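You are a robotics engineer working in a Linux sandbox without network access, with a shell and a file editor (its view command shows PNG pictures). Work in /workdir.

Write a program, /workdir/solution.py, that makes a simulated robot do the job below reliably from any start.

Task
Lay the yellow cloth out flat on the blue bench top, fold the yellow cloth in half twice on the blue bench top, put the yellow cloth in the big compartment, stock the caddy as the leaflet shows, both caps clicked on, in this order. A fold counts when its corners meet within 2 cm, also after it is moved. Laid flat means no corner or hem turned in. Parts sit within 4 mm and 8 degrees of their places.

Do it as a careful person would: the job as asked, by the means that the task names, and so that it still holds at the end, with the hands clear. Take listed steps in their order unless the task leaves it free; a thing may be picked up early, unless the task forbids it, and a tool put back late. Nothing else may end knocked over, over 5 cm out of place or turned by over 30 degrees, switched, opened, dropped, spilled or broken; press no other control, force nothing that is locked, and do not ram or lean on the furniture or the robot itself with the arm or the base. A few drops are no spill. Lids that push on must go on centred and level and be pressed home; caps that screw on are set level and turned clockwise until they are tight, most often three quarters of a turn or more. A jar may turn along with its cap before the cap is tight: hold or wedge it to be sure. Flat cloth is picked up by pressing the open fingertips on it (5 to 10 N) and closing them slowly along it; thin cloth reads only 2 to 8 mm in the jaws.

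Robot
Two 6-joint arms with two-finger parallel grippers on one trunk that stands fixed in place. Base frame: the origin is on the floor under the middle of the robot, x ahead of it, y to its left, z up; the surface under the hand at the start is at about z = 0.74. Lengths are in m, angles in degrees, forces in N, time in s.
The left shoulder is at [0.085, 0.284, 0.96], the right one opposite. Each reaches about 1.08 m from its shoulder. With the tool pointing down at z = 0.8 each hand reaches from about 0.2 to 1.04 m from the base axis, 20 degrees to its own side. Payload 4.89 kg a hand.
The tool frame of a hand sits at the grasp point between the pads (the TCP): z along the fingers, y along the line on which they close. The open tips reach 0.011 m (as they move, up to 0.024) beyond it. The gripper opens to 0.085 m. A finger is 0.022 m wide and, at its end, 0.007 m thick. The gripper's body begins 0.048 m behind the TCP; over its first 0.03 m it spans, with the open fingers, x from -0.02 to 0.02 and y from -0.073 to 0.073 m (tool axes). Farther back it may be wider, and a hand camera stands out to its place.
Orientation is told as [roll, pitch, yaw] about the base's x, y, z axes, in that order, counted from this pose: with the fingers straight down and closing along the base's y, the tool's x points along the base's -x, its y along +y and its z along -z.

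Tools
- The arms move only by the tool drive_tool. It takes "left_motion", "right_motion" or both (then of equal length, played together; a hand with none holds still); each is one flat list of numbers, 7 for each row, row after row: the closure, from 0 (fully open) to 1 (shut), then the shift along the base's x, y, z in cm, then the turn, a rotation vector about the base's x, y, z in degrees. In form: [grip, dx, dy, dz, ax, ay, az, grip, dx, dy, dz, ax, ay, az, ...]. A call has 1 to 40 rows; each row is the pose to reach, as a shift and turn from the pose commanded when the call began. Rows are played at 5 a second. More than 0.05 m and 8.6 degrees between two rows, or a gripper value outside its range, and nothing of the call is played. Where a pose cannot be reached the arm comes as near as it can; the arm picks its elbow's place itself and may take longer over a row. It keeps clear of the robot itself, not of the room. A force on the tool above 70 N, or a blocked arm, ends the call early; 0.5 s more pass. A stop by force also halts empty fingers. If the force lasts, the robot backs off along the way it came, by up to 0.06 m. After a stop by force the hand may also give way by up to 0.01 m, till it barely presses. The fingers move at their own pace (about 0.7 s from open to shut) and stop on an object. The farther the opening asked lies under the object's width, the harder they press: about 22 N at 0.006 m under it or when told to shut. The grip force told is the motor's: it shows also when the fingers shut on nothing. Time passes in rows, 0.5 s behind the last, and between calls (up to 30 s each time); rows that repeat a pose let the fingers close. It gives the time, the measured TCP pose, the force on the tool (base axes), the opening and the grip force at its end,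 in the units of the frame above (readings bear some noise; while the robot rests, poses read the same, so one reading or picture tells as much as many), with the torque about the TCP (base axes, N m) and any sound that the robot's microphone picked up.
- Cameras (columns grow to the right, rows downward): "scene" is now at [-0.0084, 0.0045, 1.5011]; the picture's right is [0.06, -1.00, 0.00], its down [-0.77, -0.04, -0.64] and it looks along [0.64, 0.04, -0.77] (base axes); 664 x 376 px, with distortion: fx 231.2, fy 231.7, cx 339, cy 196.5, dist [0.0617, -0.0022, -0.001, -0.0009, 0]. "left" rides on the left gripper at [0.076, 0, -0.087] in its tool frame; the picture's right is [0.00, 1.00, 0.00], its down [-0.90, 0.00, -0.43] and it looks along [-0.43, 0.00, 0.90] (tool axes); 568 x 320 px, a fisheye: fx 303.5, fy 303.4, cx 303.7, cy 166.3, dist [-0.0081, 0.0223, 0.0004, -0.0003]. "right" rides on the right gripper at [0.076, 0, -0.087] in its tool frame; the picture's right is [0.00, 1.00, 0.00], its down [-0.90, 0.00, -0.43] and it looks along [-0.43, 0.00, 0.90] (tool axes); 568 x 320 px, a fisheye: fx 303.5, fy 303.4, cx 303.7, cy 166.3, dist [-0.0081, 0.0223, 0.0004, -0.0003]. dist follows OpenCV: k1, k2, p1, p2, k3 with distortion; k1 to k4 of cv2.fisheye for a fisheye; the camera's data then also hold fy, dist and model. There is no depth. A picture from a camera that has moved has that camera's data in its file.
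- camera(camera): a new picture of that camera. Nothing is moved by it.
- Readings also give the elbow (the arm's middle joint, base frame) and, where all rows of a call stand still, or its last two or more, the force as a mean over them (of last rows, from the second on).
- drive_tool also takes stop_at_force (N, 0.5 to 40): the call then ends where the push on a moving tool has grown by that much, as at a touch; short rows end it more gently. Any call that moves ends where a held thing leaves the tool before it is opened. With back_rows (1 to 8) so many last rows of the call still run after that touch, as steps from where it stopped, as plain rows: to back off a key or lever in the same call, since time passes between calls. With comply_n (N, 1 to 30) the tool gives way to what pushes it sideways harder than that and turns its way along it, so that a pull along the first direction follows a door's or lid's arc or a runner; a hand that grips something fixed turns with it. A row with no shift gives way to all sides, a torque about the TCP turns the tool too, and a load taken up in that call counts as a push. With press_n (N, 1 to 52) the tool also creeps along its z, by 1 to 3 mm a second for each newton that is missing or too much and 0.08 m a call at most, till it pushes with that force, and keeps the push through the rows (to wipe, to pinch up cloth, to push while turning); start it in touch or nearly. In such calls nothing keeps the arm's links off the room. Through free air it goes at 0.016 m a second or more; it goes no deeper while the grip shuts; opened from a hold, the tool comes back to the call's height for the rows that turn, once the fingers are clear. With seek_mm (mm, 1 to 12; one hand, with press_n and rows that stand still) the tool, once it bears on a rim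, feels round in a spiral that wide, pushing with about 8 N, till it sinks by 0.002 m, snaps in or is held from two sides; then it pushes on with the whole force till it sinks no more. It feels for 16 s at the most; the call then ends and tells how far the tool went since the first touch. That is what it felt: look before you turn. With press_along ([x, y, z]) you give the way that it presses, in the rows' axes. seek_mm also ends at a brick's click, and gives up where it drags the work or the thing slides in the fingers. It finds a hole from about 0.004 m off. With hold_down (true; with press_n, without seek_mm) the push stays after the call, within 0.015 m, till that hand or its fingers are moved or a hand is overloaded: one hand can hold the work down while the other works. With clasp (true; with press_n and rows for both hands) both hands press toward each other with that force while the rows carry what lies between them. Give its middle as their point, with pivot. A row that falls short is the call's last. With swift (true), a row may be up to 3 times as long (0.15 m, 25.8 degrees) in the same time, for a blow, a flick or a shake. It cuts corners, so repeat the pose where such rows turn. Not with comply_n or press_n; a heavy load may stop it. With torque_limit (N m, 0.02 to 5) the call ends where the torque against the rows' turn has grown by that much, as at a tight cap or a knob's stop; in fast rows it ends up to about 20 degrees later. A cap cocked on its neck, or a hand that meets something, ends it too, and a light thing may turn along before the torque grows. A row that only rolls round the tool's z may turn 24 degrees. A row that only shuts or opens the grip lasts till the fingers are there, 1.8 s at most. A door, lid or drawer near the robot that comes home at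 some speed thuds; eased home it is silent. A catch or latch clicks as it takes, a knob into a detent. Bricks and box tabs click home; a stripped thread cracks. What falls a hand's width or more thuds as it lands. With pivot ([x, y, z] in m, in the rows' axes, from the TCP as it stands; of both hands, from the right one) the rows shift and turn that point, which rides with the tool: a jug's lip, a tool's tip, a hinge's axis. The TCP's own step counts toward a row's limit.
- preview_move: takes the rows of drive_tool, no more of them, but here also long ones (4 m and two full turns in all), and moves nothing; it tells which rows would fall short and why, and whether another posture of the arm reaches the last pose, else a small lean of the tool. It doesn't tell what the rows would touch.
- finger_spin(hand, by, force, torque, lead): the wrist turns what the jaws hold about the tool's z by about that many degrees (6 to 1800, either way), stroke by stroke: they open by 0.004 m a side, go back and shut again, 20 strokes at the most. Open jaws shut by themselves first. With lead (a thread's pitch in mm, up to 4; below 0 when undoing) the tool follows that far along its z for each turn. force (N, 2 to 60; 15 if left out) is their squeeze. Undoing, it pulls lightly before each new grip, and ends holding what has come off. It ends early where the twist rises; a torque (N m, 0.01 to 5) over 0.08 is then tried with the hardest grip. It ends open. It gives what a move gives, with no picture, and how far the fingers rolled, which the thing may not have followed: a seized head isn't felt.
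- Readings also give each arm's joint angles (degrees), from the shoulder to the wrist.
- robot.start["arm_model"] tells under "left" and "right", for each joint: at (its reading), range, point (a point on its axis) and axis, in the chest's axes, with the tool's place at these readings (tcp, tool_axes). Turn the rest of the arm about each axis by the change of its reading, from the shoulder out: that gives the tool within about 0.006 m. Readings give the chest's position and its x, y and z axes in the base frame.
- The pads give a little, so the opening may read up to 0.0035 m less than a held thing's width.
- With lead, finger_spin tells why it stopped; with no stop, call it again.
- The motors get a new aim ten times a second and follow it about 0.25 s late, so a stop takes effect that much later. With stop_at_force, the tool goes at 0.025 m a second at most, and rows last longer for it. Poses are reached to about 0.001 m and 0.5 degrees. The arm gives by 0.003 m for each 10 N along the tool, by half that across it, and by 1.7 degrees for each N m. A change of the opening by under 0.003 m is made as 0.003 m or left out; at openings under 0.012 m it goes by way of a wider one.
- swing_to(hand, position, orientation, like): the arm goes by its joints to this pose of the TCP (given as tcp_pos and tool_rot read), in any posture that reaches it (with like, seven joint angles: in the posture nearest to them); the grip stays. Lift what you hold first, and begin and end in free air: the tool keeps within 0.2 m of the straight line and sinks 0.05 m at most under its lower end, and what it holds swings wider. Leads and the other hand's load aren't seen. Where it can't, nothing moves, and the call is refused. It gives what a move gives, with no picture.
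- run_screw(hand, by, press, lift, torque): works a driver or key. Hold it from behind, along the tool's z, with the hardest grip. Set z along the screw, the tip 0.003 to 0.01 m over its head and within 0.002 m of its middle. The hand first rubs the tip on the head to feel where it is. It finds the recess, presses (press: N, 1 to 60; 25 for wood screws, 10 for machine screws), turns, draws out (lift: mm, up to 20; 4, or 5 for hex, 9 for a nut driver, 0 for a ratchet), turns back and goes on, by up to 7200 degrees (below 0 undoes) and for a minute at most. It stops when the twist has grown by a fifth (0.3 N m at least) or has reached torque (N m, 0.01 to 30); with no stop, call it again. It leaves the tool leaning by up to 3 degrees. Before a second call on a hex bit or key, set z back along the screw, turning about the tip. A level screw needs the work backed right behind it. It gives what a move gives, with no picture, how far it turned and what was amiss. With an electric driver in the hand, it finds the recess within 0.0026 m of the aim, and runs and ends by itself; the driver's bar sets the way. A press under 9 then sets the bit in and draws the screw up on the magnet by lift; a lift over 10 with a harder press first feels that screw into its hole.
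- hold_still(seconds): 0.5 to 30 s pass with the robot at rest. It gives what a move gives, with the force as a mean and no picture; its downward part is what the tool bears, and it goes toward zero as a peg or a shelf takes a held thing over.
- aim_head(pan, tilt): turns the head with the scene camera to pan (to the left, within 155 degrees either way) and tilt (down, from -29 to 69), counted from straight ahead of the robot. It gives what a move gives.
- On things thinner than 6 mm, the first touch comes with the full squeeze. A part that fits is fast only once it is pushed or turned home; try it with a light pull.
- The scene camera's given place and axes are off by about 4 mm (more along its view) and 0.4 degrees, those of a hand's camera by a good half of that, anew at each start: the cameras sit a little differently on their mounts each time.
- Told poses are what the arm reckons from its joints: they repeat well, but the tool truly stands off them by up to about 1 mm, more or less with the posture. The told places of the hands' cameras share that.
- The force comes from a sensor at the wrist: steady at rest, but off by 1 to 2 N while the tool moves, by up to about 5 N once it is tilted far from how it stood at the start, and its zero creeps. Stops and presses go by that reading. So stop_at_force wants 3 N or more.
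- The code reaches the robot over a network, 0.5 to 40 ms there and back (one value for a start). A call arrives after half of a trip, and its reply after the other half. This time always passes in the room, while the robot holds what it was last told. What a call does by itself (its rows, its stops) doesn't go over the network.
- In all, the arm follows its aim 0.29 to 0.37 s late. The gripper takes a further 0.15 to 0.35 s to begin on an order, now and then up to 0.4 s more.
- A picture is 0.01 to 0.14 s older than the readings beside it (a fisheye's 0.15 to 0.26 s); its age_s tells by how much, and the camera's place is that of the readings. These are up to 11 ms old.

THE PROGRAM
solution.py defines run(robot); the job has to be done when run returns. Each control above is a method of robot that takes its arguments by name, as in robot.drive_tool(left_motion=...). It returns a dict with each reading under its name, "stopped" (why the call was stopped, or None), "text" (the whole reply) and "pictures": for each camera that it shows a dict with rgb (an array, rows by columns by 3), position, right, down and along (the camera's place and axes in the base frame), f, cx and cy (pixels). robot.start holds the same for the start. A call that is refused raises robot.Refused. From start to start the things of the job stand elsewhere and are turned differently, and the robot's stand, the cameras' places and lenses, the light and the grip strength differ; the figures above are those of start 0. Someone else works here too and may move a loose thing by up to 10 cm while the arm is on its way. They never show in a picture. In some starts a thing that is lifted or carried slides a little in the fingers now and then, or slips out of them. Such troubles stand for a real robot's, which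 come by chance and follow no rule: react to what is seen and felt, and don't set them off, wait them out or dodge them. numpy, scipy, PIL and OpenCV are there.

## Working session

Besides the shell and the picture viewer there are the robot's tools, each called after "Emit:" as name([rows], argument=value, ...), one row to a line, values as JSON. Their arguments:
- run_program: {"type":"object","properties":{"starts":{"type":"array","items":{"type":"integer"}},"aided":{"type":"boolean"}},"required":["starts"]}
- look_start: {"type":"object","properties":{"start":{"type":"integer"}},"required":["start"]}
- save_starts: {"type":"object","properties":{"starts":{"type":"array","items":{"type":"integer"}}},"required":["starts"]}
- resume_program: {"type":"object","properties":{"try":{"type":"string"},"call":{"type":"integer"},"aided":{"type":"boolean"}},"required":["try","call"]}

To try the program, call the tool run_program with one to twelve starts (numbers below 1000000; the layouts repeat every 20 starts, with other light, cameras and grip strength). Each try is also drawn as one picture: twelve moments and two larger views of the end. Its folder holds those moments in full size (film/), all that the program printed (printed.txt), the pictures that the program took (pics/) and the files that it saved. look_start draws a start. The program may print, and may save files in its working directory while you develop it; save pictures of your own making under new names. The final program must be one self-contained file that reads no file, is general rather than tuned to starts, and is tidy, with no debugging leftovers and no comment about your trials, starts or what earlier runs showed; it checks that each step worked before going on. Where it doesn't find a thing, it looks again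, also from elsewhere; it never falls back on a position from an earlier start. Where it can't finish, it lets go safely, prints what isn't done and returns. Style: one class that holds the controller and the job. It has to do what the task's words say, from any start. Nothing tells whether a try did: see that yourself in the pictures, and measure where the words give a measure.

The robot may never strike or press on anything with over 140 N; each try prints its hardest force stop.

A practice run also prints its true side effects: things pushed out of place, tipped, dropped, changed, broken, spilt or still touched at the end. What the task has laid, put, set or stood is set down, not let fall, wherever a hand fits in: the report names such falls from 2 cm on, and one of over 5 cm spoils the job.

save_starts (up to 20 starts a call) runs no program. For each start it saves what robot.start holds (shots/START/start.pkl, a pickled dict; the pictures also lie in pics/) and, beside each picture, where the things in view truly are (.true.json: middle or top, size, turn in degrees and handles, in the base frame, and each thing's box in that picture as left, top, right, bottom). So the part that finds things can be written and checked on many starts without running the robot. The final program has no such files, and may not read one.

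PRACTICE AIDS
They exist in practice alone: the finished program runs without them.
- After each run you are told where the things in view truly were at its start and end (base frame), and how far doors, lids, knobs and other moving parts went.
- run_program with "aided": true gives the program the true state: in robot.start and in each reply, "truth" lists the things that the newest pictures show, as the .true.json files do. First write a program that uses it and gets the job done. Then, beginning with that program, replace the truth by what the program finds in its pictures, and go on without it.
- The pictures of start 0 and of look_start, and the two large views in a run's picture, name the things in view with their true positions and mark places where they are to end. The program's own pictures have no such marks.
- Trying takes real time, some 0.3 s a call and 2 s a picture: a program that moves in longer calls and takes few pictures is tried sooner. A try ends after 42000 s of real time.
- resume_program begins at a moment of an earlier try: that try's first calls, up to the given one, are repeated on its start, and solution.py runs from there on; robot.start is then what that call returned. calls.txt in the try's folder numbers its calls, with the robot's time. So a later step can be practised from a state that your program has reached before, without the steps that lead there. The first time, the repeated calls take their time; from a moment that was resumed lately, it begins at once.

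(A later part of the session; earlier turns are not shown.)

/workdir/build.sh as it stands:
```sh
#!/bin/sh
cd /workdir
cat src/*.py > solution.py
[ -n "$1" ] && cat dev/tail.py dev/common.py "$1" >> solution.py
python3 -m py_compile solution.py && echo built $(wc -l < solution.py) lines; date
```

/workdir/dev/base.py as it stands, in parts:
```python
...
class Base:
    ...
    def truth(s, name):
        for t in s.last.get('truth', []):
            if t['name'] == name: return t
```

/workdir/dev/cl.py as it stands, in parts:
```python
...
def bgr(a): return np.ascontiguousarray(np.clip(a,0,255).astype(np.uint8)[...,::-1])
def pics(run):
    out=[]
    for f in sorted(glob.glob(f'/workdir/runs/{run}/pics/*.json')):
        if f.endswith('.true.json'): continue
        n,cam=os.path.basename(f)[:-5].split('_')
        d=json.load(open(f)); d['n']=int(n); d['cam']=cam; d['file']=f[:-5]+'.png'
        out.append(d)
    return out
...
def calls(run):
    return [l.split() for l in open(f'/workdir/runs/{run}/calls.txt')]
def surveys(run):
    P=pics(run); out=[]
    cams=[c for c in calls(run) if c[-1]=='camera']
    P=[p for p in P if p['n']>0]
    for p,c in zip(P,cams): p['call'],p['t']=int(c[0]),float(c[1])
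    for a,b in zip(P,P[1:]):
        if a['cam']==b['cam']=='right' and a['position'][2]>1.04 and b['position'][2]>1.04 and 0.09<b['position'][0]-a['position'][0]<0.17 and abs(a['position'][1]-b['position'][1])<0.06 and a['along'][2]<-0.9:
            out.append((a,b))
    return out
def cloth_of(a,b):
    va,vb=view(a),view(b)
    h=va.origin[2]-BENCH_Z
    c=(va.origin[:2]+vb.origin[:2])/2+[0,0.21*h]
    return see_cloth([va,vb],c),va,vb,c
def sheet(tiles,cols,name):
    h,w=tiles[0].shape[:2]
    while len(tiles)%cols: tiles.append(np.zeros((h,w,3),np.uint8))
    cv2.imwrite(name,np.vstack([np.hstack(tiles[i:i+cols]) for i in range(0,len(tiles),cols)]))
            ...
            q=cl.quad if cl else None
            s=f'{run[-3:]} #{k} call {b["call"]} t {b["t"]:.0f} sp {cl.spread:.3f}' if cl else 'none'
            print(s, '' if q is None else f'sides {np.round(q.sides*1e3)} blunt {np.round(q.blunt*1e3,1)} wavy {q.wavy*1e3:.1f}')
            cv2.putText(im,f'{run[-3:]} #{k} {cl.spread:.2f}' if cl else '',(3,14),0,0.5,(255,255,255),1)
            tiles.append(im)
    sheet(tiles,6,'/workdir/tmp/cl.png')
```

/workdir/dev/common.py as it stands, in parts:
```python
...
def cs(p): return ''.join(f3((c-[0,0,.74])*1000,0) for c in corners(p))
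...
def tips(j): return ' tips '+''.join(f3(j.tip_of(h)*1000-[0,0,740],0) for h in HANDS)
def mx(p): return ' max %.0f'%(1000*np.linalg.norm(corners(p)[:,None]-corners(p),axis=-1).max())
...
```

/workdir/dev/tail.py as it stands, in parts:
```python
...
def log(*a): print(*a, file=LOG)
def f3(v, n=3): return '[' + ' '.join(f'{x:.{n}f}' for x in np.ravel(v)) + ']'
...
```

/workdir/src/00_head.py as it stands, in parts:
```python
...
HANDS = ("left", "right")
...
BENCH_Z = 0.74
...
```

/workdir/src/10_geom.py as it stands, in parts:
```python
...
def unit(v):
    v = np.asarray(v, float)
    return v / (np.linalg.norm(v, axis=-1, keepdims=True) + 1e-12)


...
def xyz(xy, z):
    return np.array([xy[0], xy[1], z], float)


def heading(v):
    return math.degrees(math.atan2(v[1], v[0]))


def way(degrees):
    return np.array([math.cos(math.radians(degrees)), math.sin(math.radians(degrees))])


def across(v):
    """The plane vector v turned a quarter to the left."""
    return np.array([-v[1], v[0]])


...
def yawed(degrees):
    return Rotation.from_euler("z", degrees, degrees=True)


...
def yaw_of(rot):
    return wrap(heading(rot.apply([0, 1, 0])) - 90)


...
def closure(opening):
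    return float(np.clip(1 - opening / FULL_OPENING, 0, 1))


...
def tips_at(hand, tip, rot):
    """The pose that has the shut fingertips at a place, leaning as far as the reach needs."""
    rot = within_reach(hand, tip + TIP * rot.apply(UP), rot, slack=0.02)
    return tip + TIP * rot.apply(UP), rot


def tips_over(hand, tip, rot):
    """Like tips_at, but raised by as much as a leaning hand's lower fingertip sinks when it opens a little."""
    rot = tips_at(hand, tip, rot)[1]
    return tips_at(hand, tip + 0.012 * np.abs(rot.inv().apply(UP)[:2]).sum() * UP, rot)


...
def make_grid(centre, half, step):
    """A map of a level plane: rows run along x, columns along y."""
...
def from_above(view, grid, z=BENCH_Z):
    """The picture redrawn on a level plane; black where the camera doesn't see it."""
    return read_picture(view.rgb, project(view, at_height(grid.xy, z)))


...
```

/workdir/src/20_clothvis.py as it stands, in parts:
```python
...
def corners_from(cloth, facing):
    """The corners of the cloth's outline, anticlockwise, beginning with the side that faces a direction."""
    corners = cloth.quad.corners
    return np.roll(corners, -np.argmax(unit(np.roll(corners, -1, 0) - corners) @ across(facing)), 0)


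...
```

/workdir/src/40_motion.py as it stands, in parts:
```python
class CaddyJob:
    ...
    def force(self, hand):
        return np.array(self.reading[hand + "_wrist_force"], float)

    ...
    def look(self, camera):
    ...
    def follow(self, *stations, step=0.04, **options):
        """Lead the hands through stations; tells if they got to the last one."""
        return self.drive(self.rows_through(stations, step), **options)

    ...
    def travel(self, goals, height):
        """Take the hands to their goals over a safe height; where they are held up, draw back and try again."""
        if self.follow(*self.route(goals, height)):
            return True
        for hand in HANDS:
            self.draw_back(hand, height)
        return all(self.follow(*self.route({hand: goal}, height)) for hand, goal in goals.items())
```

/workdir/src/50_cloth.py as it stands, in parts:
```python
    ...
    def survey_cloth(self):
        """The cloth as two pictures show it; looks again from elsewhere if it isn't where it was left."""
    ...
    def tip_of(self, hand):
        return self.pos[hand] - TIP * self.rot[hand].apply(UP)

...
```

```bash
cd /workdir && python - <<'E'
import re
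s=open('dev/cl.py').read()
s=s.replace("0.09<b['position'][0]-a['position'][0]<0.17 and abs(a['position'][1]-b['position'][1])<0.06 and a['along'][2]<-0.9","-0.01<b['position'][0]-a['position'][0]<0.27 and b['call']==a['call']+2 and a['along'][2]<-0.9")
s=s.replace("    h=va.origin[2]-BENCH_Z\n    c=(va.origin[:2]+vb.origin[:2])/2+[0,0.21*h]","    h=vb.origin[2]-BENCH_Z\n    c=vb.origin[:2]+[-0.16*h,0.21*h]")
open('dev/cl.py','w').write(s)
E
cat > dev/cl2.py <<'E'
from cl import *
tiles=[]
for run in sys.argv[1:]:
    S=surveys(run); row=[]
    for k,(a,b) in list(enumerate(S))[-4:]:
        cl,va,vb,c=cloth_of(a,b)
        q=cl.quad
        print(f'{run[-3:]} #{k} call {b["call"]} t {b["t"]:.0f} sp {cl.spread:.3f}', '' if q is None else f'sides {np.round(q.sides*1e3)} blunt {np.round(q.blunt*1e3,1)} wavy {q.wavy*1e3:.1f}')
        half=0.18 if cl.spread>0.4 else 0.11
        g=make_grid(cl.centre,half,half/180)
        im=bgr(from_above(vb,g))[::-1,::-1].copy()
        cv2.putText(im,f'{run[-3:]} #{k} {cl.spread:.2f}',(3,14),0,0.5,(255,255,255),1)
        tiles.append(im)
sheet(tiles,4,'/workdir/tmp/cl.png')
E
cd dev && python cl2.py 070_start202 070_start210 070_start211 070_start206
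```

```text
202 #6 call 154 t 337 sp 0.982 sides [292. 287. 293. 293.] blunt [4.2 3.9 0.8 3.3] wavy 3.3
202 #7 call 171 t 372 sp 0.501 sides [296. 147. 295. 147.] blunt [15.2  5.6  1.3  0.1] wavy 4.6
202 #8 call 191 t 439 sp 0.260 sides [153. 149. 150. 149.] blunt [2.5 2.8 7.4 1.6] wavy 3.0
202 #9 call 211 t 509 sp 0.281 sides [158. 156. 160. 150.] blunt [3.7 2.6 9.2 2.6] wavy 2.1
210 #6 call 149 t 337 sp 0.980 sides [287. 296. 292. 290.] blunt [0.6 3.2 2.9 2.1] wavy 2.1
210 #7 call 166 t 368 sp 0.510 sides [299. 149. 294. 149.] blunt [10.5  4.3  1.7  1.6] wavy 4.8
210 #8 call 186 t 425 sp 0.257 sides [150. 145. 148. 152.] blunt [3.4 0.6 2.5 1.6] wavy 1.8
210 #9 call 206 t 493 sp 0.277 sides [157. 151. 158. 152.] blunt [5.  1.  2.8 2.7] wavy 1.2
211 #12 call 241 t 554 sp 0.996 sides [290. 291. 296. 297.] blunt [4.4 1.8 2.7 3.9] wavy 2.6
211 #13 call 258 t 589 sp 0.511 sides [300. 151. 296. 145.] blunt [7.7 6.7 1.9 0.5] wavy 4.3
211 #14 call 278 t 644 sp 0.258 sides [150. 147. 147. 151.] blunt [1.9 1.7 1.1 1.5] wavy 1.3
211 #15 call 298 t 713 sp 0.281 sides [155. 158. 152. 158.] blunt [2.6 3.4 4.  2.4] wavy 1.1
206 #5 call 136 t 301 sp 1.003 sides [293. 294. 295. 295.] blunt [1.3 0.2 0.4 3.2] wavy 2.3
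206 #6 call 153 t 337 sp 0.513 sides [301. 151. 296. 146.] blunt [8.7 8.  0.5 0.1] wavy 5.6
206 #7 call 173 t 399 sp 0.269 sides [156. 150. 150. 153.] blunt [1.8 2.7 2.8 1. ] wavy 2.4
206 #8 call 193 t 468 sp 0.288 sides [163. 160. 148. 159.] blunt [3.4 3.8 1.3 2.9] wavy 4.1
```

View /workdir/tmp/cl.png

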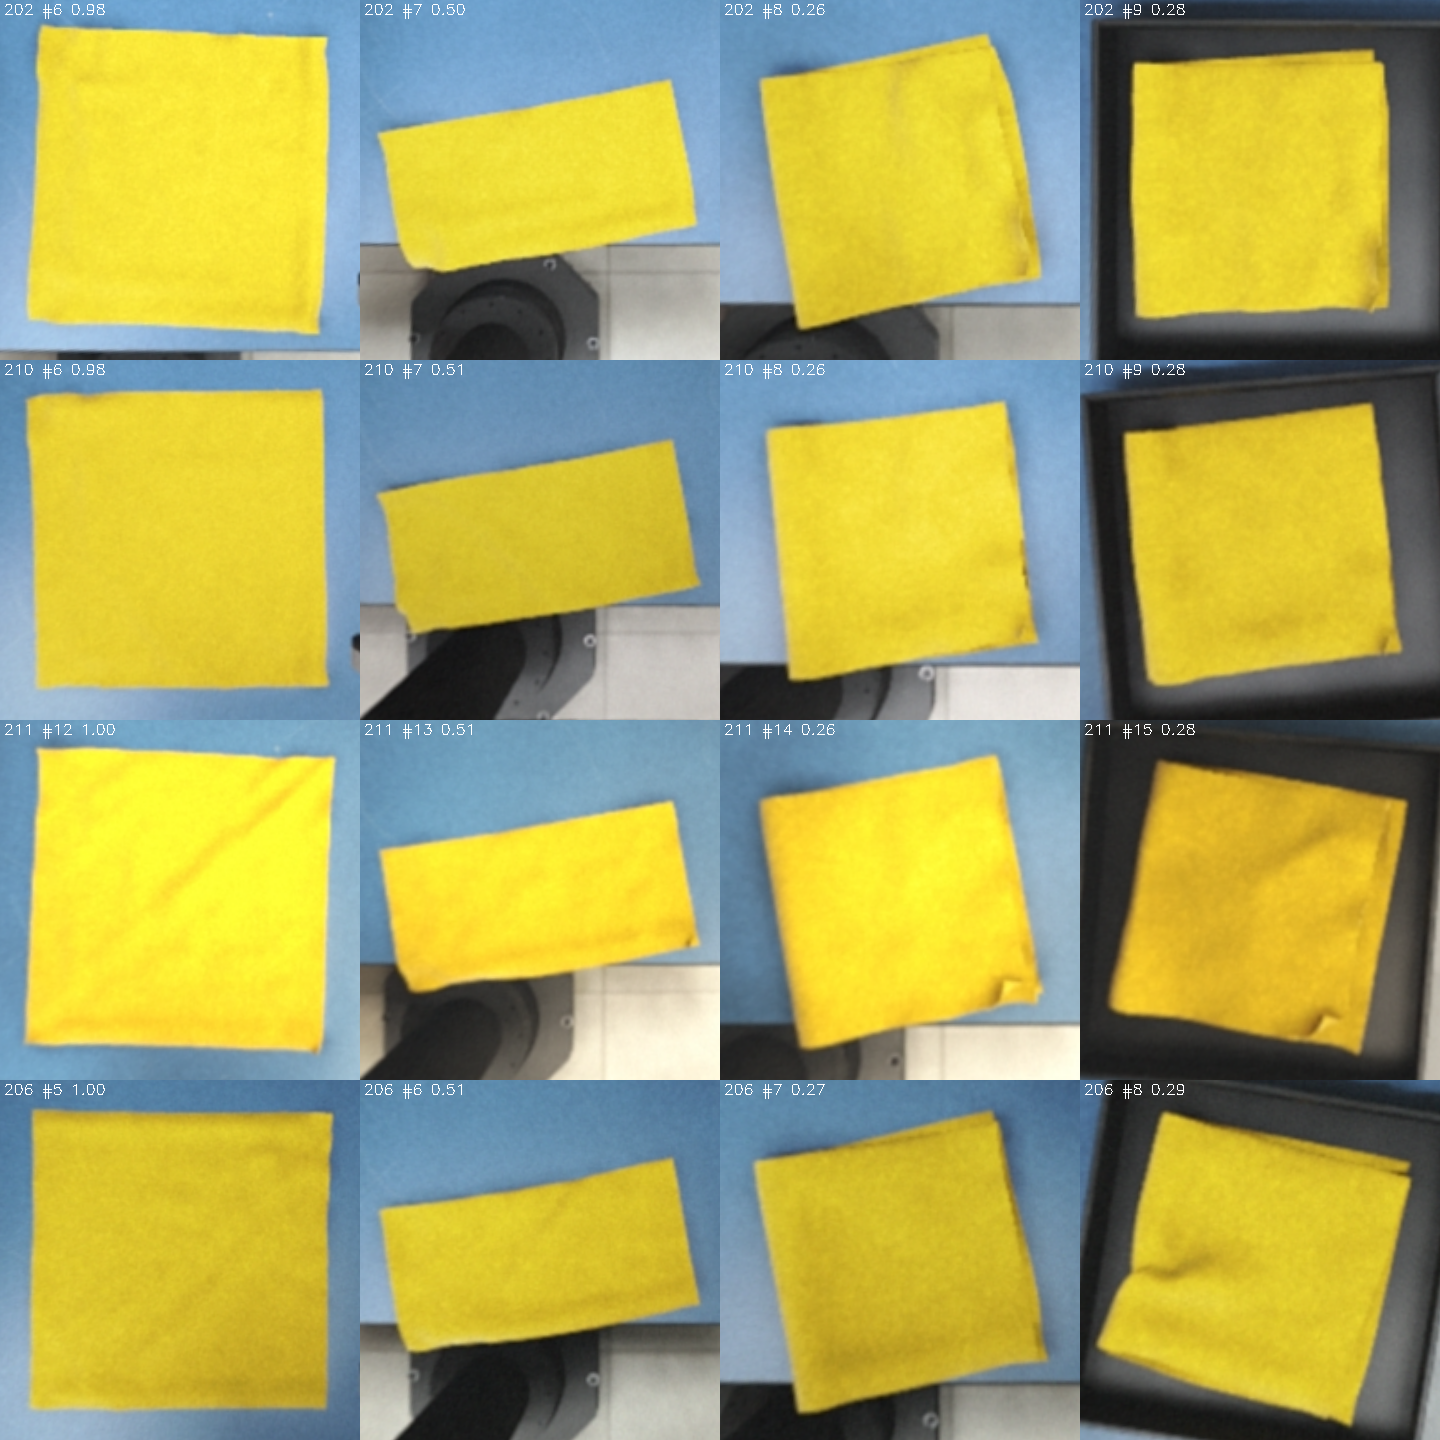

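```bash
cd /workdir/dev && cat > cl3.py <<'E'
from cl import *
tiles=[]
for run,lo,hi in (('070_start201',138,160),('070_start211',258,279),('070_start202',171,192),('070_start205',0,0)):
    P=[p for p in pics(run) if p['n']>0]
    cams=[c for c in calls(run) if c[-1]=='camera']
    sel=[(p,c) for p,c in zip(P,cams) if lo<int(c[0])<hi]
    for p,c in sel[:2]+sel[3:4]:
        im=cv2.imread(p['file']); cv2.putText(im,f'{run[-3:]} {c[0]} {p["cam"]}',(3,14),0,0.5,(255,255,255),1); tiles.append(im)
        print(run,c,p['cam'],p['position'])
sheet(tiles,3,'/workdir/tmp/cl.png')
E
python cl3.py; cd ..; sed -n 136,160p runs/070_start201/calls.txt | tr '\n' ';'; echo; sed -n 256,300p runs/070_start211/calls.txt | tr '\n' ';'; cat dev/x37.py; cat dev/tail.py dev/common.py
```

```text
070_start201 ['150', '343.3', 's', 'camera'] left [0.4979, -0.3966, 0.8863]
070_start201 ['151', '343.3', 's', 'camera'] right [0.238, -0.5116, 0.8762]
070_start201 ['158', '356.6', 's', 'camera'] right [0.4116, -0.4925, 1.07]
070_start211 ['270', '631.3', 's', 'camera'] left [0.5491, -0.3645, 0.8822]
070_start211 ['271', '631.3', 's', 'camera'] right [0.283, -0.4655, 0.8761]
070_start211 ['278', '644.5', 's', 'camera'] right [0.458, -0.436, 1.0692]
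070_start202 ['183', '425.6', 's', 'camera'] left [0.651, -0.3069, 0.8852]
070_start202 ['184', '425.6', 's', 'camera'] right [0.3894, -0.4152, 0.8766]
070_start202 ['191', '439.0', 's', 'camera'] right [0.5615, -0.3838, 1.0696]
136 295.0 s camera;137 297.4 s drive_tool;138 297.5 s camera;139 303.7 s drive_tool;140 308.9 s drive_tool;141 316.6 s drive_tool;142 319.0 s drive_tool;143 321.0 s drive_tool;144 324.4 s drive_tool;145 325.4 s drive_tool;146 326.6 s drive_tool;147 336.3 s drive_tool;148 337.5 s drive_tool;149 343.3 s drive_tool;150 343.3 s camera;151 343.3 s camera;152 344.9 s drive_tool;153 346.3 s drive_tool;154 348.5 s drive_tool;155 354.7 s drive_tool;156 354.7 s camera;157 356.6 s drive_tool;158 356.6 s camera;159 358.7 s drive_tool;160 358.7 s camera;
256 586.1 s camera;257 588.6 s drive_tool;258 588.6 s camera;259 595.0 s drive_tool;260 600.2 s drive_tool;261 607.9 s drive_tool;262 610.4 s drive_tool;263 612.4 s drive_tool;264 615.9 s drive_tool;265 617.0 s drive_tool;266 618.2 s drive_tool;267 624.1 s drive_tool;268 625.4 s drive_tool;269 631.2 s drive_tool;270 631.3 s camera;271 631.3 s camera;272 633.0 s drive_tool;273 634.2 s drive_tool;274 636.3 s drive_tool;275 642.6 s drive_tool;276 642.6 s camera;277 644.5 s drive_tool;278 644.5 s camera;279 651.9 s drive_tool;280 651.9 s preview_move;281 653.8 s drive_tool;282 656.3 s drive_tool;283 662.5 s drive_tool;284 662.5 s camera;285 671.2 s drive_tool;286 674.5 s drive_tool;287 676.4 s drive_tool;288 678.2 s drive_tool;289 683.1 s drive_tool;290 691.8 s drive_tool;291 700.5 s drive_tool;292 702.3 s drive_tool;293 703.8 s drive_tool;294 705.5 s drive_tool;295 711.1 s drive_tool;296 711.1 s camera;297 713.0 s drive_tool;298 713.1 s camera;299 718.8 s drive_tool;300 723.7 s drive_tool;def exp(j, p):
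    run='065_start184'; p.show=True; restore(j,run)
    def V(n):
        d=pickle.load(open(f'/workdir/runs/{run}/p{n:03d}.pkl','rb')); v=trimmed(make_view(d['pic']),j.trim['right']); r=d['reading']
        v.valid=np.float32(~finger_shadow(v,np.array(r['right_tcp_pos']),Rotation.from_euler('xyz',r['right_tool_rot'],degrees=True),r['right_finger_gap'])); return v
    cloth=see_cloth([V(112),V(114)],np.array([.42,-.4]))
    P=dict(op=.04,N=6,al=.02,depth=.013,over=0,rise=.007,back=.09)
    P.update({0:{},1:dict(op=.075,N=8,al=0.005),2:dict(depth=.005),3:dict(over=.025),4:dict(op=.075,N=8,al=0.005,depth=.007,rise=.006)}[(RUN-66)%5]); log('RES',P)
    self=j; corners_=corners_from(cloth, way(90)); along=unit(corners_[0]-corners_[1]); facing=across(along); fold=reach_of(cloth,corners_.mean(0),facing)
    hover,near,pinning=((*tips_at("right",xyz(fold-P['back']*facing+P['al']*along,BENCH_Z+up+tip_reach(P['op'])-tip_reach(.04)),leaned(yawed(heading(facing)),facing,22)),closure(P['op'])) for up in (.04,.009,.004))
    j.follow({'right':hover},{'right':hover},{'right':hover}); shift,lean=np.array([min(j.bench_edge-.026-corners_[1][0],0),.025]),38
    j.follow({"right":near},step=.006); shares=[0,0,0,*np.linspace(0,1,2+int(np.linalg.norm(shift)/.0037)),1]
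    j.drive({"right":[(near[2],near[0]+s*xyz(shift,0),near[1]) for s in shares]},press_n=P['N'],press_along=[0,0,-1],hold_down=True)
    fold=fold+shift
    j.travel({"left":lower_tip_at(xyz(fold+.014*facing,BENCH_Z+.03),scooping(facing,lean),.045)},.85)
    d=drift_seen(j.look("left"),fold,facing); fold=fold+d; C0=corners(p)
    def note(t): log('RES',t,f3((corners(p)-C0).mean(0)*1000,0),mx(p),'gap %.1f'%(j.gap('left')*1e3),'top',p.truth['yellow cloth']['top_z'])
    log('RES drift',f3(d*1000,1))
    corner=crossing(fold,along,np.array([j.bench_edge-SCOOP_TRACK,0]),way(90)); rot=scooping(facing,lean)
    tips=[xyz(corner+[0,a],BENCH_Z+u) for a,u in ((.012,.03),(.012,-.02),(-P['depth'],-.02),(-P['depth'],P['rise']))]
    j.follow(*[{"left":lower_tip_at(t,scooping(way(92),lean),.032/math.sin(math.radians(lean)))} for t in tips],step=.005); j.look('left'); note('dip')
    end=tips[-1]+xyz(fold-corner,0)
    j.follow({"left":lower_tip_at(end+xyz(P['over']*along,0),rot,.045)},step=.005); j.look('left'); note('slid')
    j.follow({"left":lower_tip_at(end,rot,.045)},{"left":lower_tip_at(xyz(fold+[0,-.013],BENCH_Z+.007),rot,.045)},step=.005)
    bite=xyz(fold+[0,-.013],BENCH_Z+.011)
    j.follow(*({"left":lower_tip_at(bite,rot,g)} for g in (.035,.025,.015,.015,0,0)),step=.02); j.look('left'); note('shut')
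    j.move("right",j.pos["right"]+.05*UP,step=.01); j.look('left'); note('unpinned')


# ================= DEV ONLY =================
import os, time, sys, pickle, traceback
START = int(os.getcwd().split('start')[-1]) if 'start' in os.getcwd() else 0
LOG = open('log.txt', 'w', buffering=1) if 'runs' in os.getcwd() else sys.stdout
def log(*a): print(*a, file=LOG)
def f3(v, n=3): return '[' + ' '.join(f'{x:.{n}f}' for x in np.ravel(v)) + ']'
class Proxy:
    def __init__(s, r):
        s.r = r; s.start = r.start; s.Refused = r.Refused; s.n = 0; s.truth = {}; s.keep(r.start); s.t0 = time.time(); s.npic = 0; s.last = None; s.lc = ''; s.show = True
    def keep(s, rep):
        for t in rep.get('truth', []) or []: s.truth[t['name']] = t
    def cloth(s):
        t = s.truth.get('yellow cloth')
        if not t: return ''
        c = np.array(t['own_corners']); c[:, 2] -= 0.74
        return 'cloth ' + ''.join(f3(x * 1000, 0) for x in c) + f" open {t['lies_open']} top {1000*(t['top_z']-.74):.0f}"
    def __getattr__(s, name):
        def call(**kw):
            rep = getattr(s.r, name)(**kw); s.n += 1; s.keep(rep)
            who = sys._getframe(1); names = []
            while who:
                if who.f_code.co_name not in ('drive', 'follow', 'move', 'run', '<module>', 'look', '<listcomp>', '<genexpr>', 'exp', 'g', 'travel', 'carry') and 'solution' in who.f_code.co_filename: names.append(who.f_code.co_name)
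                who = who.f_back
            tag = '<'.join(names[:2])
            if name == 'camera':
                s.npic += 1
                pickle.dump(dict(pic=rep['pictures'][kw['camera']], cam=kw['camera'], truth=dict(s.truth), tag=tag, reading=getattr(s,'last',None)), open(f'p{s.n:03d}.pkl', 'wb'))
                log(f'#{s.n} camera {kw["camera"]} {tag}')
            elif 't' in rep:
                s.last = {k: v for k, v in rep.items() if k not in ('pictures', 'truth', 'text')}
                hs = [h for h in HANDS if h + '_motion' in kw or kw.get('hand') == h] or list(HANDS)
                extra = [f'{k}: {str(v)[:110]}' for k, v in rep.items() if k not in s.start and k not in ('truth', 'pictures') and 'joints allow' not in k and 'mean force' not in k]
                log(f'#{s.n} t{rep["t"]} {tag}', *[f'{h[0].upper()}{f3(rep[h+"_tcp_pos"],4)}{f3(rep[h+"_tool_rot"],0)} F{f3(rep[h+"_wrist_force"],1)} T{f3(rep[h+"_ft_torque"],2)} g{1000*rep[h+"_finger_gap"]:.1f}/{rep[h+"_grasp_force"]:.0f}' for h in hs],
                    ('STOP ' + rep['stopped'][:90]) if rep['stopped'] else '', *extra)
                c = s.cloth()
                if c != getattr(s, 'lc', '') and getattr(s,'show',True): log('      ', c)
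                s.lc = c
            return rep
        return call
def run(robot):
    p = Proxy(robot); job = CaddyJob(p)
    try: exp(job, p)
    except Exception: log(traceback.format_exc()); print(traceback.format_exc()[-90:])
    log('wall', round(time.time() - p.t0))
RUN = int(os.path.basename(os.getcwd())[:3]) if 'runs' in os.getcwd() else 0
def corners(p): return np.array(p.truth['yellow cloth']['own_corners'])
def pinch2(j, G, opening, press=7, slow=0, h=0.83):
    j.travel({k:(xyz(at,BENCH_Z+TIP+0.015),yawed(y),closure(opening)) for k,(at,y) in G.items()},h)
    j.follow({k:(xyz(at,BENCH_Z+TIP+0.003-0.011*(opening/0.085)**2.5),) for k,(at,y) in G.items()},step=0.005)
    seq=[opening,opening]+(list(np.arange(opening-slow,0.0135,-slow)) if slow else [])+[0,0]
    j.drive({k:[(closure(o),j.pos[k],j.rot[k]) for o in seq] for k in G},press_n=press)
TN={'tube cap':'swab tube cap'}
def st(p,n):
    t=p.truth.get(TN.get(n,n))
    return f"{n}: {f3(np.array(t['centre'])*1000,0)} z{t['foot_top_z']} tilt {t['tilt']}" if t else n+' ?'
def spy(name, fmt=lambda r: ''):
    f=globals()[name]
    def g(*a,**k):
        t0=time.process_time(); r=f(*a,**k); log('   ..',name,fmt(r),'%.1fs'%(time.process_time()-t0)); return r
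    globals()[name]=g
def spym(j,name,fmt=str):
    f=getattr(j,name)
    def g(*a,**k):
        r=f(*a,**k); log('  >',name,*[x for x in a if isinstance(x,str)],'->',fmt(r)); return r
    setattr(j,name,g)
def spread(p):
    if 'yellow cloth' not in p.truth: return ''
    C=corners(p); D=np.linalg.norm(C[:,None]-C[None],axis=-1); return f3(D[np.triu_indices(4,1)]*1000,0)+' z'+f3((C[:,2]-.74)*1000,0)+' open %.2f'%p.truth['yellow cloth']['lies_open']
def near(p,q):
    if 'yellow cloth' not in p.truth: return f3(q*1000,0)
    d=np.linalg.norm(corners(p)[:,:2]-q,axis=1); return 'c%d+%.0f'%(d.argmin(),d.min()*1000)
def watch(j,p):
    def sv(c):
        if c is None: return None
        q=c.quad
        return '%.2f '%c.spread+('' if q is None else f3(q.sides*1000,0)+' wavy %.1f blunt %.1f '%(q.wavy*1000,q.blunt.max()*1000))+'| '+spread(p)
    spym(j,'survey_cloth',sv)
    spym(j,'choose_hold',lambda r:r and ' '.join(near(p,g[0])+'(%.0f)'%yaw_of(r[1][h]) for h,g in r[0].items())+(' whole' if r[3] else '')+(' far' if r[2][0]>0 else ' near'))
    spym(j,'pinch',lambda r:f'{r} {j.gap("left")*1000:.1f} {j.gap("right")*1000:.1f}')
    spym(j,'pull_taut',lambda r:'%.3f'%dist(j.tip_of('left'),j.tip_of('right')))
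    spym(j,'lay_down',lambda r:f'{r} {j.gap("left")*1000:.1f} {j.gap("right")*1000:.1f}')
    spym(j,'choose_zone',lambda r:f3(j.zone)+' edge %.3f'%j.bench_edge)
    for n in ('shake_out','fold_once','fold_again','stow','lower_in','in_place','click_on','put_back','find_parts','carry_over','calibrate','find_caddy'): spym(j,n)
    for n in ('pick_up','take_aim'): spym(j,n,lambda r:None if r is None else f3(r*1000,1))
    spy('fit_caddy',lambda r:f3(r[0],4)+f3(r[1]*1000,1)+'%.2f'%r[2]); spy('has_moved',str)
def restore(j,run):
    L=open(f'/workdir/runs/{run}/log.txt').read().split('\n'); import re
    fits=[[np.array(x.split(),float) for x in re.findall(r'\[([^\]]*)\]',l)] for l in L if '.. fit_caddy' in l]
    j.caddy=fits[1][0]; j.trim={'left':fits[1][1]/1000,'right':fits[2][1]/1000}
    j.zone=np.array([l for l in L if 'choose_zone ->' in l][0].split('[')[1].split(']')[0].split(),float); j.free[:]=True; j.bench_edge=float([l for l in L if 'choose_zone ->' in l][0].split()[-1])
def cs(p): return ''.join(f3((c-[0,0,.74])*1000,0) for c in corners(p))
def p_edge(run): return pickle.load(open(f'/workdir/runs/{run}/p034.pkl','rb'))['truth']['blue bench top']['top'][0]-0.392
def tips(j): return ' tips '+''.join(f3(j.tip_of(h)*1000-[0,0,740],0) for h in HANDS)
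def mx(p): return ' max %.0f'%(1000*np.linalg.norm(corners(p)[:,None]-corners(p),axis=-1).max())
def watch2(j,p,pics=True):
    G=lambda:f'{j.gap("left")*1e3:.1f} {j.gap("right")*1e3:.1f} '
    spym(j,'feel_edge',lambda r:'RES edge %.1f'%(1000*(j.bench_edge-p.truth['blue bench top']['top'][0]+.39)) if 'blue bench top' in p.truth else j.bench_edge)
    spym(j,'can_follow'); spy('drift_seen',lambda r:f3(r*1000,1)); sc=j.scoop; ol=j.open_and_leave; ca=j.carry
    def scoop(hem):
        log('RES hem',f3(hem*1000,0),'over',f3(np.sort(j.bench_edge-corners(p)[:,0])[2:]*1000,0)); r=sc(hem); log('RES scoop',r,G(),cs(p),tips(j))
        if pics: j.look('right')
        return r
    def leave(hands,o,on=(0,0)):
        if np.any(on) or j.tip_of('left')[1]>j.zone[1]+.3: log('RES held',G(),cs(p),mx(p),tips(j))
        if pics and np.any(on) and on[1]<-.01: j.look('left'); j.look('right')
        return ol(hands,o,on)
    def carry(*a,**k):
        if sys._getframe(1).f_code.co_name in('fold_again','stow'):
            log('RES lift',G(),cs(p),tips(j))
            if pics: j.look('left')
        return ca(*a,**k)
    j.scoop=scoop; j.open_and_leave=leave; j.carry=carry
```

View /workdir/tmp/cl.png

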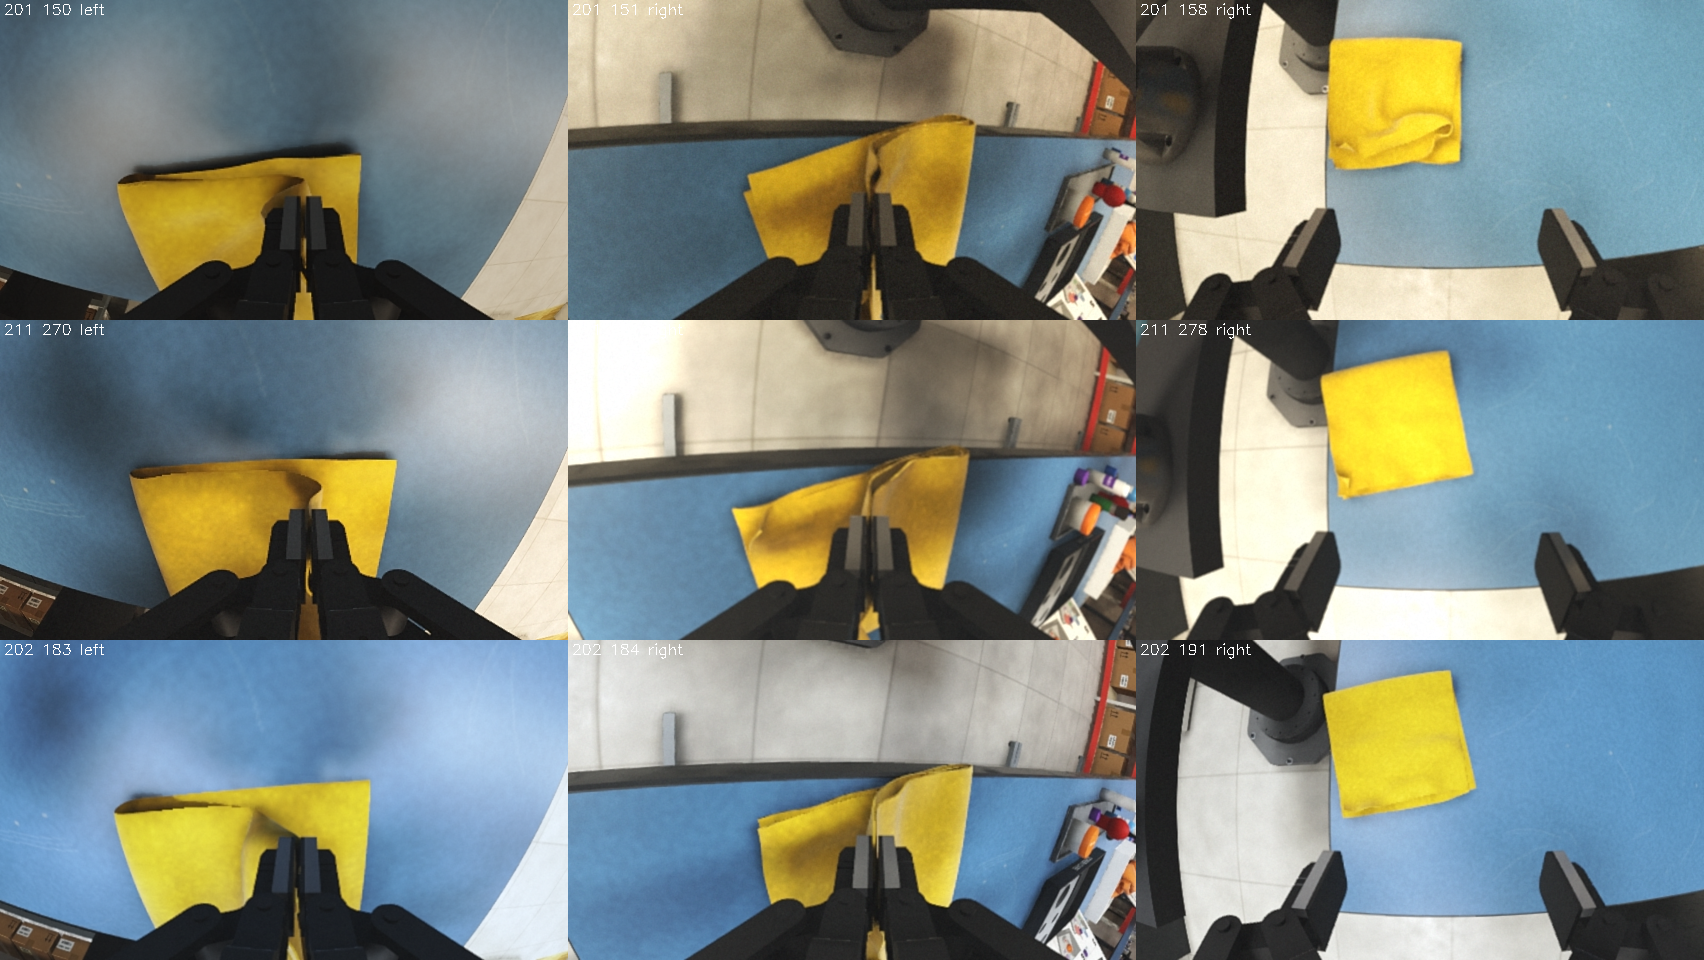

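```bash
cd /workdir && python dev/cl.py 070_start201 | tail -n +8; for s in 200 203 204 205 207 208 209 211; do python dev/cl.py 070_start$s | awk '{printf "%s ", $8} END {print $1}'; done; python dev/cl.py 070_start201 >/dev/null
```

```text
201 #7 call 162 t 361 sp 0.260 sides [149. 139. 153. 160.] blunt [12.3  1.7  2.1  5.6] wavy 2.5
201 #8 call 180 t 403 sp 0.350 
201 #9 call 203 t 448 sp 0.260 
201 #10 call 220 t 488 sp 0.302 
201 #11 call 238 t 532 sp 0.194 
201 #12 call 253 t 566 sp 0.281 sides [187. 145. 150. 156.] blunt [25.4  7.1  8.2 13. ] wavy 25.0
201 #13 call 271 t 617 sp 0.262 sides [ 58. 259. 144. 199.] blunt [0.6 0.1 1.4 7.1] wavy 24.2
201 #14 call 288 t 656 sp 0.302 sides [228. 142. 184. 158.] blunt [ 1.9 28.4 34.2 21.8] wavy 26.0
201 #15 call 308 t 699 sp 0.351 
201 #16 call 323 t 734 sp 0.259 
201 #17 call 342 t 780 sp 0.317 sides [253.  59. 282. 151.] blunt [15.1 16.8  9.  19.5] wavy 25.8
201 #18 call 360 t 820 sp 0.375 sides [241. 135. 209. 162.] blunt [ 4.8 10.5 16.8 24.6] wavy 17.3
201 #19 call 379 t 856 sp 0.311 sides [150. 201. 153. 165.] blunt [ 9.7 19.9 24.9  6.3] wavy 16.5
201 #20 call 394 t 895 sp 0.223 sides [146. 190. 117. 130.] blunt [22.5 20.9 16.7 11.4] wavy 29.8
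201 #21 call 412 t 940 sp 0.338 
201 #22 call 432 t 983 sp 0.421 sides [160. 249. 130. 266.] blunt [15.6  8.1 19.   9.4] wavy 12.1
201 #23 call 455 t 1030 sp 0.662 sides [254. 210. 267. 228.] blunt [14.4 10.5 18.3 10.7] wavy 8.6
0.189 0.383 0.467 0.454 1.016 0.515 0.269 0.288 200
0.181 0.279 0.916 1.002 0.516 0.267 0.286 203
0.203 0.907 0.955 0.953 0.957 0.976 0.990 0.961 0.989 0.991 0.512 0.259 0.275 204
0.243 0.721 0.927 1.027 0.517 0.272 0.287 205
0.178 0.419 0.662 0.993 1.016 0.514 0.265 0.288 207
0.259 0.439 0.471 0.755 0.958 0.991 0.508 0.263 0.281 208
0.262 0.853 0.999 0.506 0.264 0.286 209
0.282 0.318 0.889 0.992 0.999 0.498 0.499 0.505 0.470 0.462 0.418 0.714 0.996 0.511 0.258 0.281 211
```

View /workdir/tmp/cl.png

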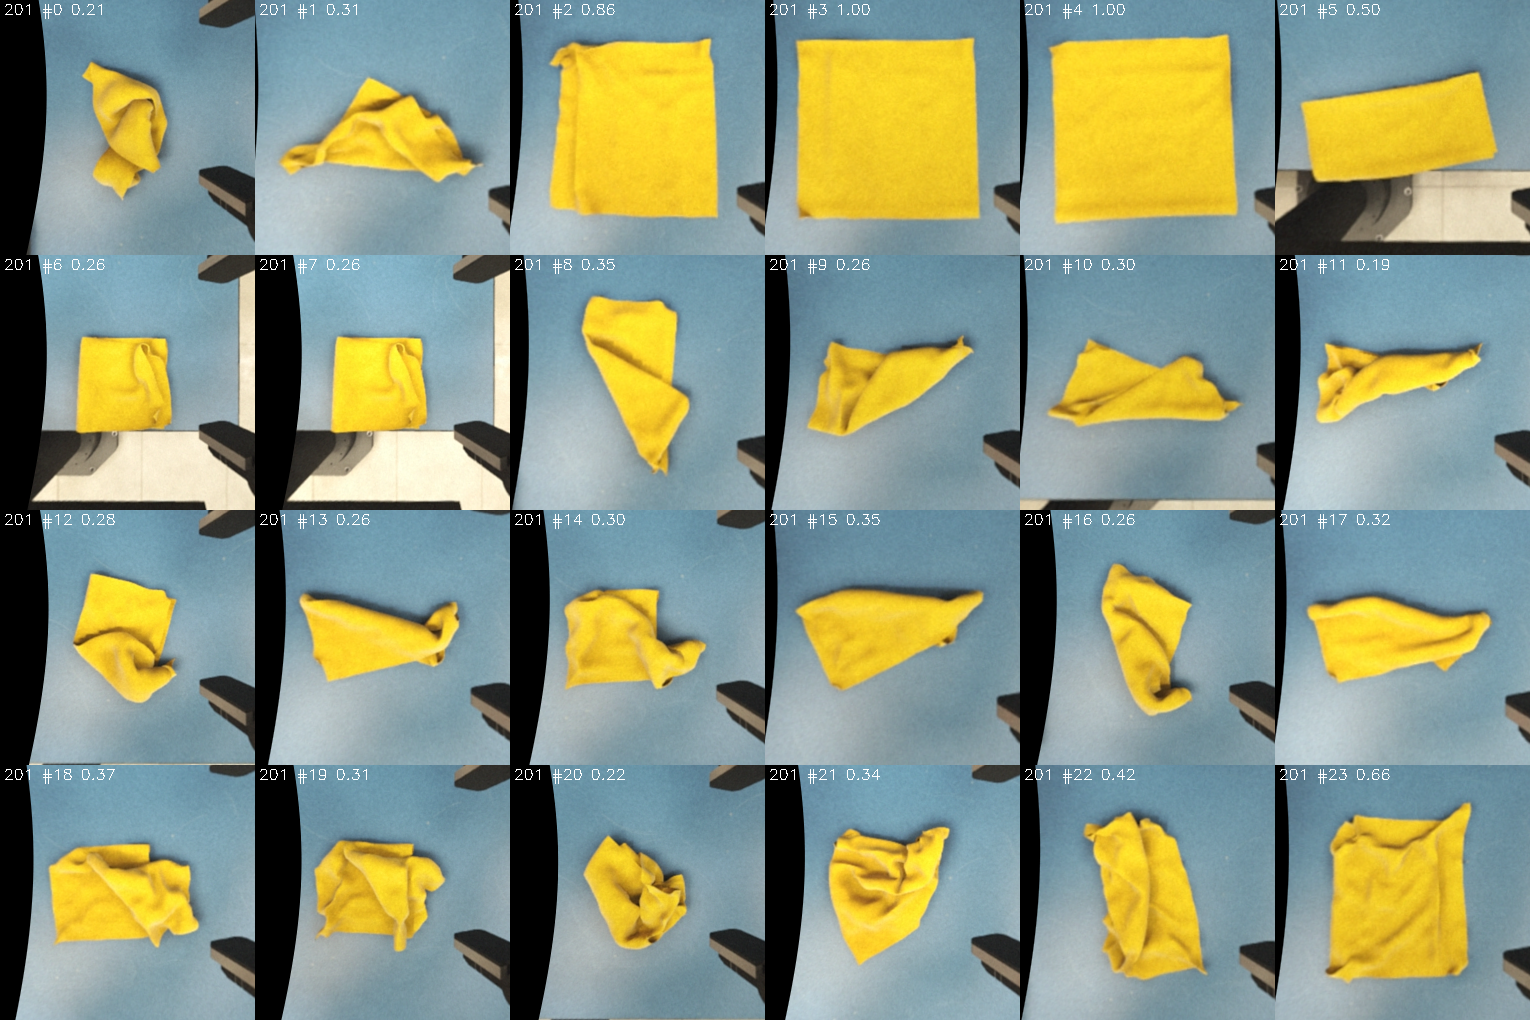

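```bash
cd /workdir && ls -ld --time-style=full-iso runs/070_start20[0-9] runs/070_start21* | awk '{print $7,$9}'; ls -l --time-style=full-iso runs/070_start201/printed.txt runs/070_start209/printed.txt runs/070_start211/printed.txt; grep -n "def floor_at" -A8 src/*.py; python dev/cl.py 070_start211; cp solution.py tmp/solution_070.py; rm -rf tmp/src_bak070; cp -r src tmp/src_bak070; nproc
```

```text
06:36:21.797096638 runs/070_start200
07:44:39.132912632 runs/070_start201
06:47:35.073066402 runs/070_start202
06:33:20.485104781 runs/070_start203
06:56:53.009041346 runs/070_start204
06:30:55.469111293 runs/070_start205
06:44:01.021076015 runs/070_start206
06:37:40.981093082 runs/070_start207
06:39:38.849087789 runs/070_start208
06:26:49.217122352 runs/070_start209
06:48:20.345064369 runs/070_start210
07:06:08.073016419 runs/070_start211
-rw-r--r-- 1 agent agent 109 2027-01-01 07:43:45.380915045 +0000 runs/070_start201/printed.txt
-rw-r--r-- 1 agent agent  17 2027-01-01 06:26:23.097123525 +0000 runs/070_start209/printed.txt
-rw-r--r-- 1 agent agent  17 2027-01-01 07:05:27.949018221 +0000 runs/070_start211/printed.txt
src/60_stock.py:45:    def floor_at(self, spot):
src/60_stock.py-46-        """The height of what a part would stand on."""
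src/60_stock.py-47-        for frame, middle, half, z in ((self.caddy, INSERT_AT, INSERT_HALF, INSERT_TOP),
src/60_stock.py-48-                                       (self.caddy, (0, 0), CADDY_HALF, CADDY_FLOOR + 0.008),
src/60_stock.py-49-                                       (self.tray, (0, 0), TRAY_HALF, TRAY_FLOOR)):
src/60_stock.py-50-            if frame is not None and (np.abs(seen_from(frame, spot) - middle) < half).all():
src/60_stock.py-51-                return z
src/60_stock.py-52-        return BENCH_Z
src/60_stock.py-53-
211 #0 call 34 t 64 sp 0.282 sides [175. 126. 129. 293.] blunt [24.2  2.6 18.5 14.7] wavy 25.7
211 #1 call 55 t 122 sp 0.318 
211 #2 call 73 t 170 sp 0.889 sides [293. 249. 282. 294.] blunt [10.4  3.6 12.3  9.7] wavy 7.9
211 #3 call 93 t 210 sp 0.992 sides [300. 293. 289. 290.] blunt [2.6 3.9 3.9 2.1] wavy 2.0
211 #4 call 114 t 251 sp 0.999 sides [295. 294. 292. 294.] blunt [3.6 3.8 0.5 4.1] wavy 2.3
211 #5 call 131 t 283 sp 0.498 sides [300. 153. 298. 137.] blunt [20.4 13.1  0.6  1.3] wavy 16.2
211 #6 call 135 t 288 sp 0.499 sides [300. 154. 298. 137.] blunt [19.9 13.9  0.5  1.4] wavy 16.9
211 #7 call 153 t 332 sp 0.505 sides [295. 140. 283. 165.] blunt [ 7.4 15.2  5.   0.8] wavy 7.1
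211 #8 call 171 t 386 sp 0.470 
211 #9 call 189 t 429 sp 0.462 
211 #10 call 204 t 465 sp 0.418 
211 #11 call 221 t 511 sp 0.714 
211 #12 call 241 t 554 sp 0.996 sides [290. 291. 296. 297.] blunt [4.4 1.8 2.7 3.9] wavy 2.6
211 #13 call 258 t 589 sp 0.511 sides [300. 151. 296. 145.] blunt [7.7 6.7 1.9 0.5] wavy 4.3
211 #14 call 278 t 644 sp 0.258 sides [150. 147. 147. 151.] blunt [1.9 1.7 1.1 1.5] wavy 1.3
211 #15 call 298 t 713 sp 0.281 sides [155. 158. 152. 158.] blunt [2.6 3.4 4.  2.4] wavy 1.1
2
```

View /workdir/tmp/cl.png

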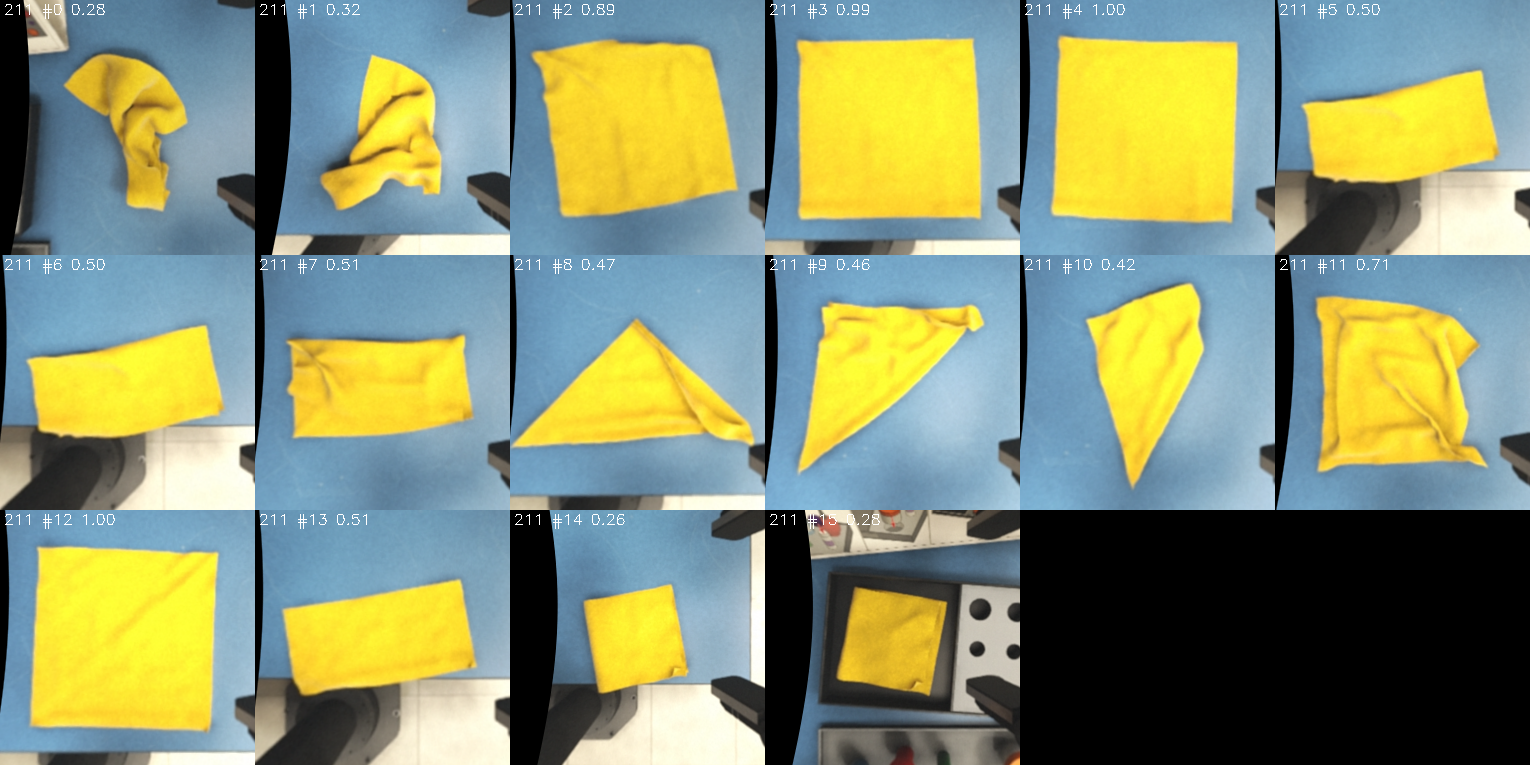

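```bash
cd /workdir && cat > dev/x38.py <<'E'
def setup(j,p):
    p.show=False
    j.zone=np.array([j.pos['right'][0]+.15,j.pos['right'][1]+.03]); j.free[:]=True
    j.grip={'left':1.0,'right':1.0}
    return way(yaw_of(j.rot['left'])-90)
def note(j,p,t,cam='right'):
    j.look(cam); log('RES',t,cs(p),mx(p),'top %.0f'%(1e3*(p.truth['yellow cloth']['top_z']-.74)),'F',f3(j.force('right'),1))
def survey(j,p,t):
    c=j.survey_cloth(); log('RES survey',t,f3(c.quad.sides*1e3,0) if c.quad else None,cs(p),mx(p)); return c
def brush(j,p,corner,d,up,start=.055,past=.008,press=0):
    rot=yawed(heading(d)+90)
    at=lambda s,z: (*tips_over('right',xyz(corner+s*d,BENCH_Z+z),rot),1.0)
    j.travel({'right':at(-start,.04)},.85)
    j.follow({'right':at(-start,up)},step=.01)
    j.follow({'right':at(past,up)},step=.006)
    log('   force at end',f3(j.force('right'),1),'tip',f3(j.tip_of('right')*1e3,0))
    j.follow({'right':at(past,.06)},step=.02)
    note(j,p,f'brush up {up} start {start} d {heading(d):.0f}')
def exp(j,p):
    outward=setup(j,p); log('outward',heading(outward),tips(j))
    note(j,p,'held'); j.look('left')
    j.follow({h:(None,None,closure(.024)) for h in HANDS}); note(j,p,'opened'); j.look('left')
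    for up in (.01,.06):
        if up==.01: T={h:j.tip_of(h) for h in HANDS}
        j.follow({h:tips_at(h,T[h]+xyz(-.035*outward,up),j.rot[h]) for h in HANDS},step=.015); note(j,p,f'left {up}'); j.look('left')
    j.cloth_at=T['right'][:2]+.05*outward-.05*across(outward),.2
    c=survey(j,p,'released')
    for up in (.008,.005):
        far_left,near_left,near_right,far_right=corners_from(c,way(90))
        brush(j,p,near_right,unit(near_right-far_left),up)
        c=survey(j,p,f'brushed {up}')
E
./build.sh dev/x38.py
```

```text
built 2031 lines
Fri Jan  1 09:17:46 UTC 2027
```

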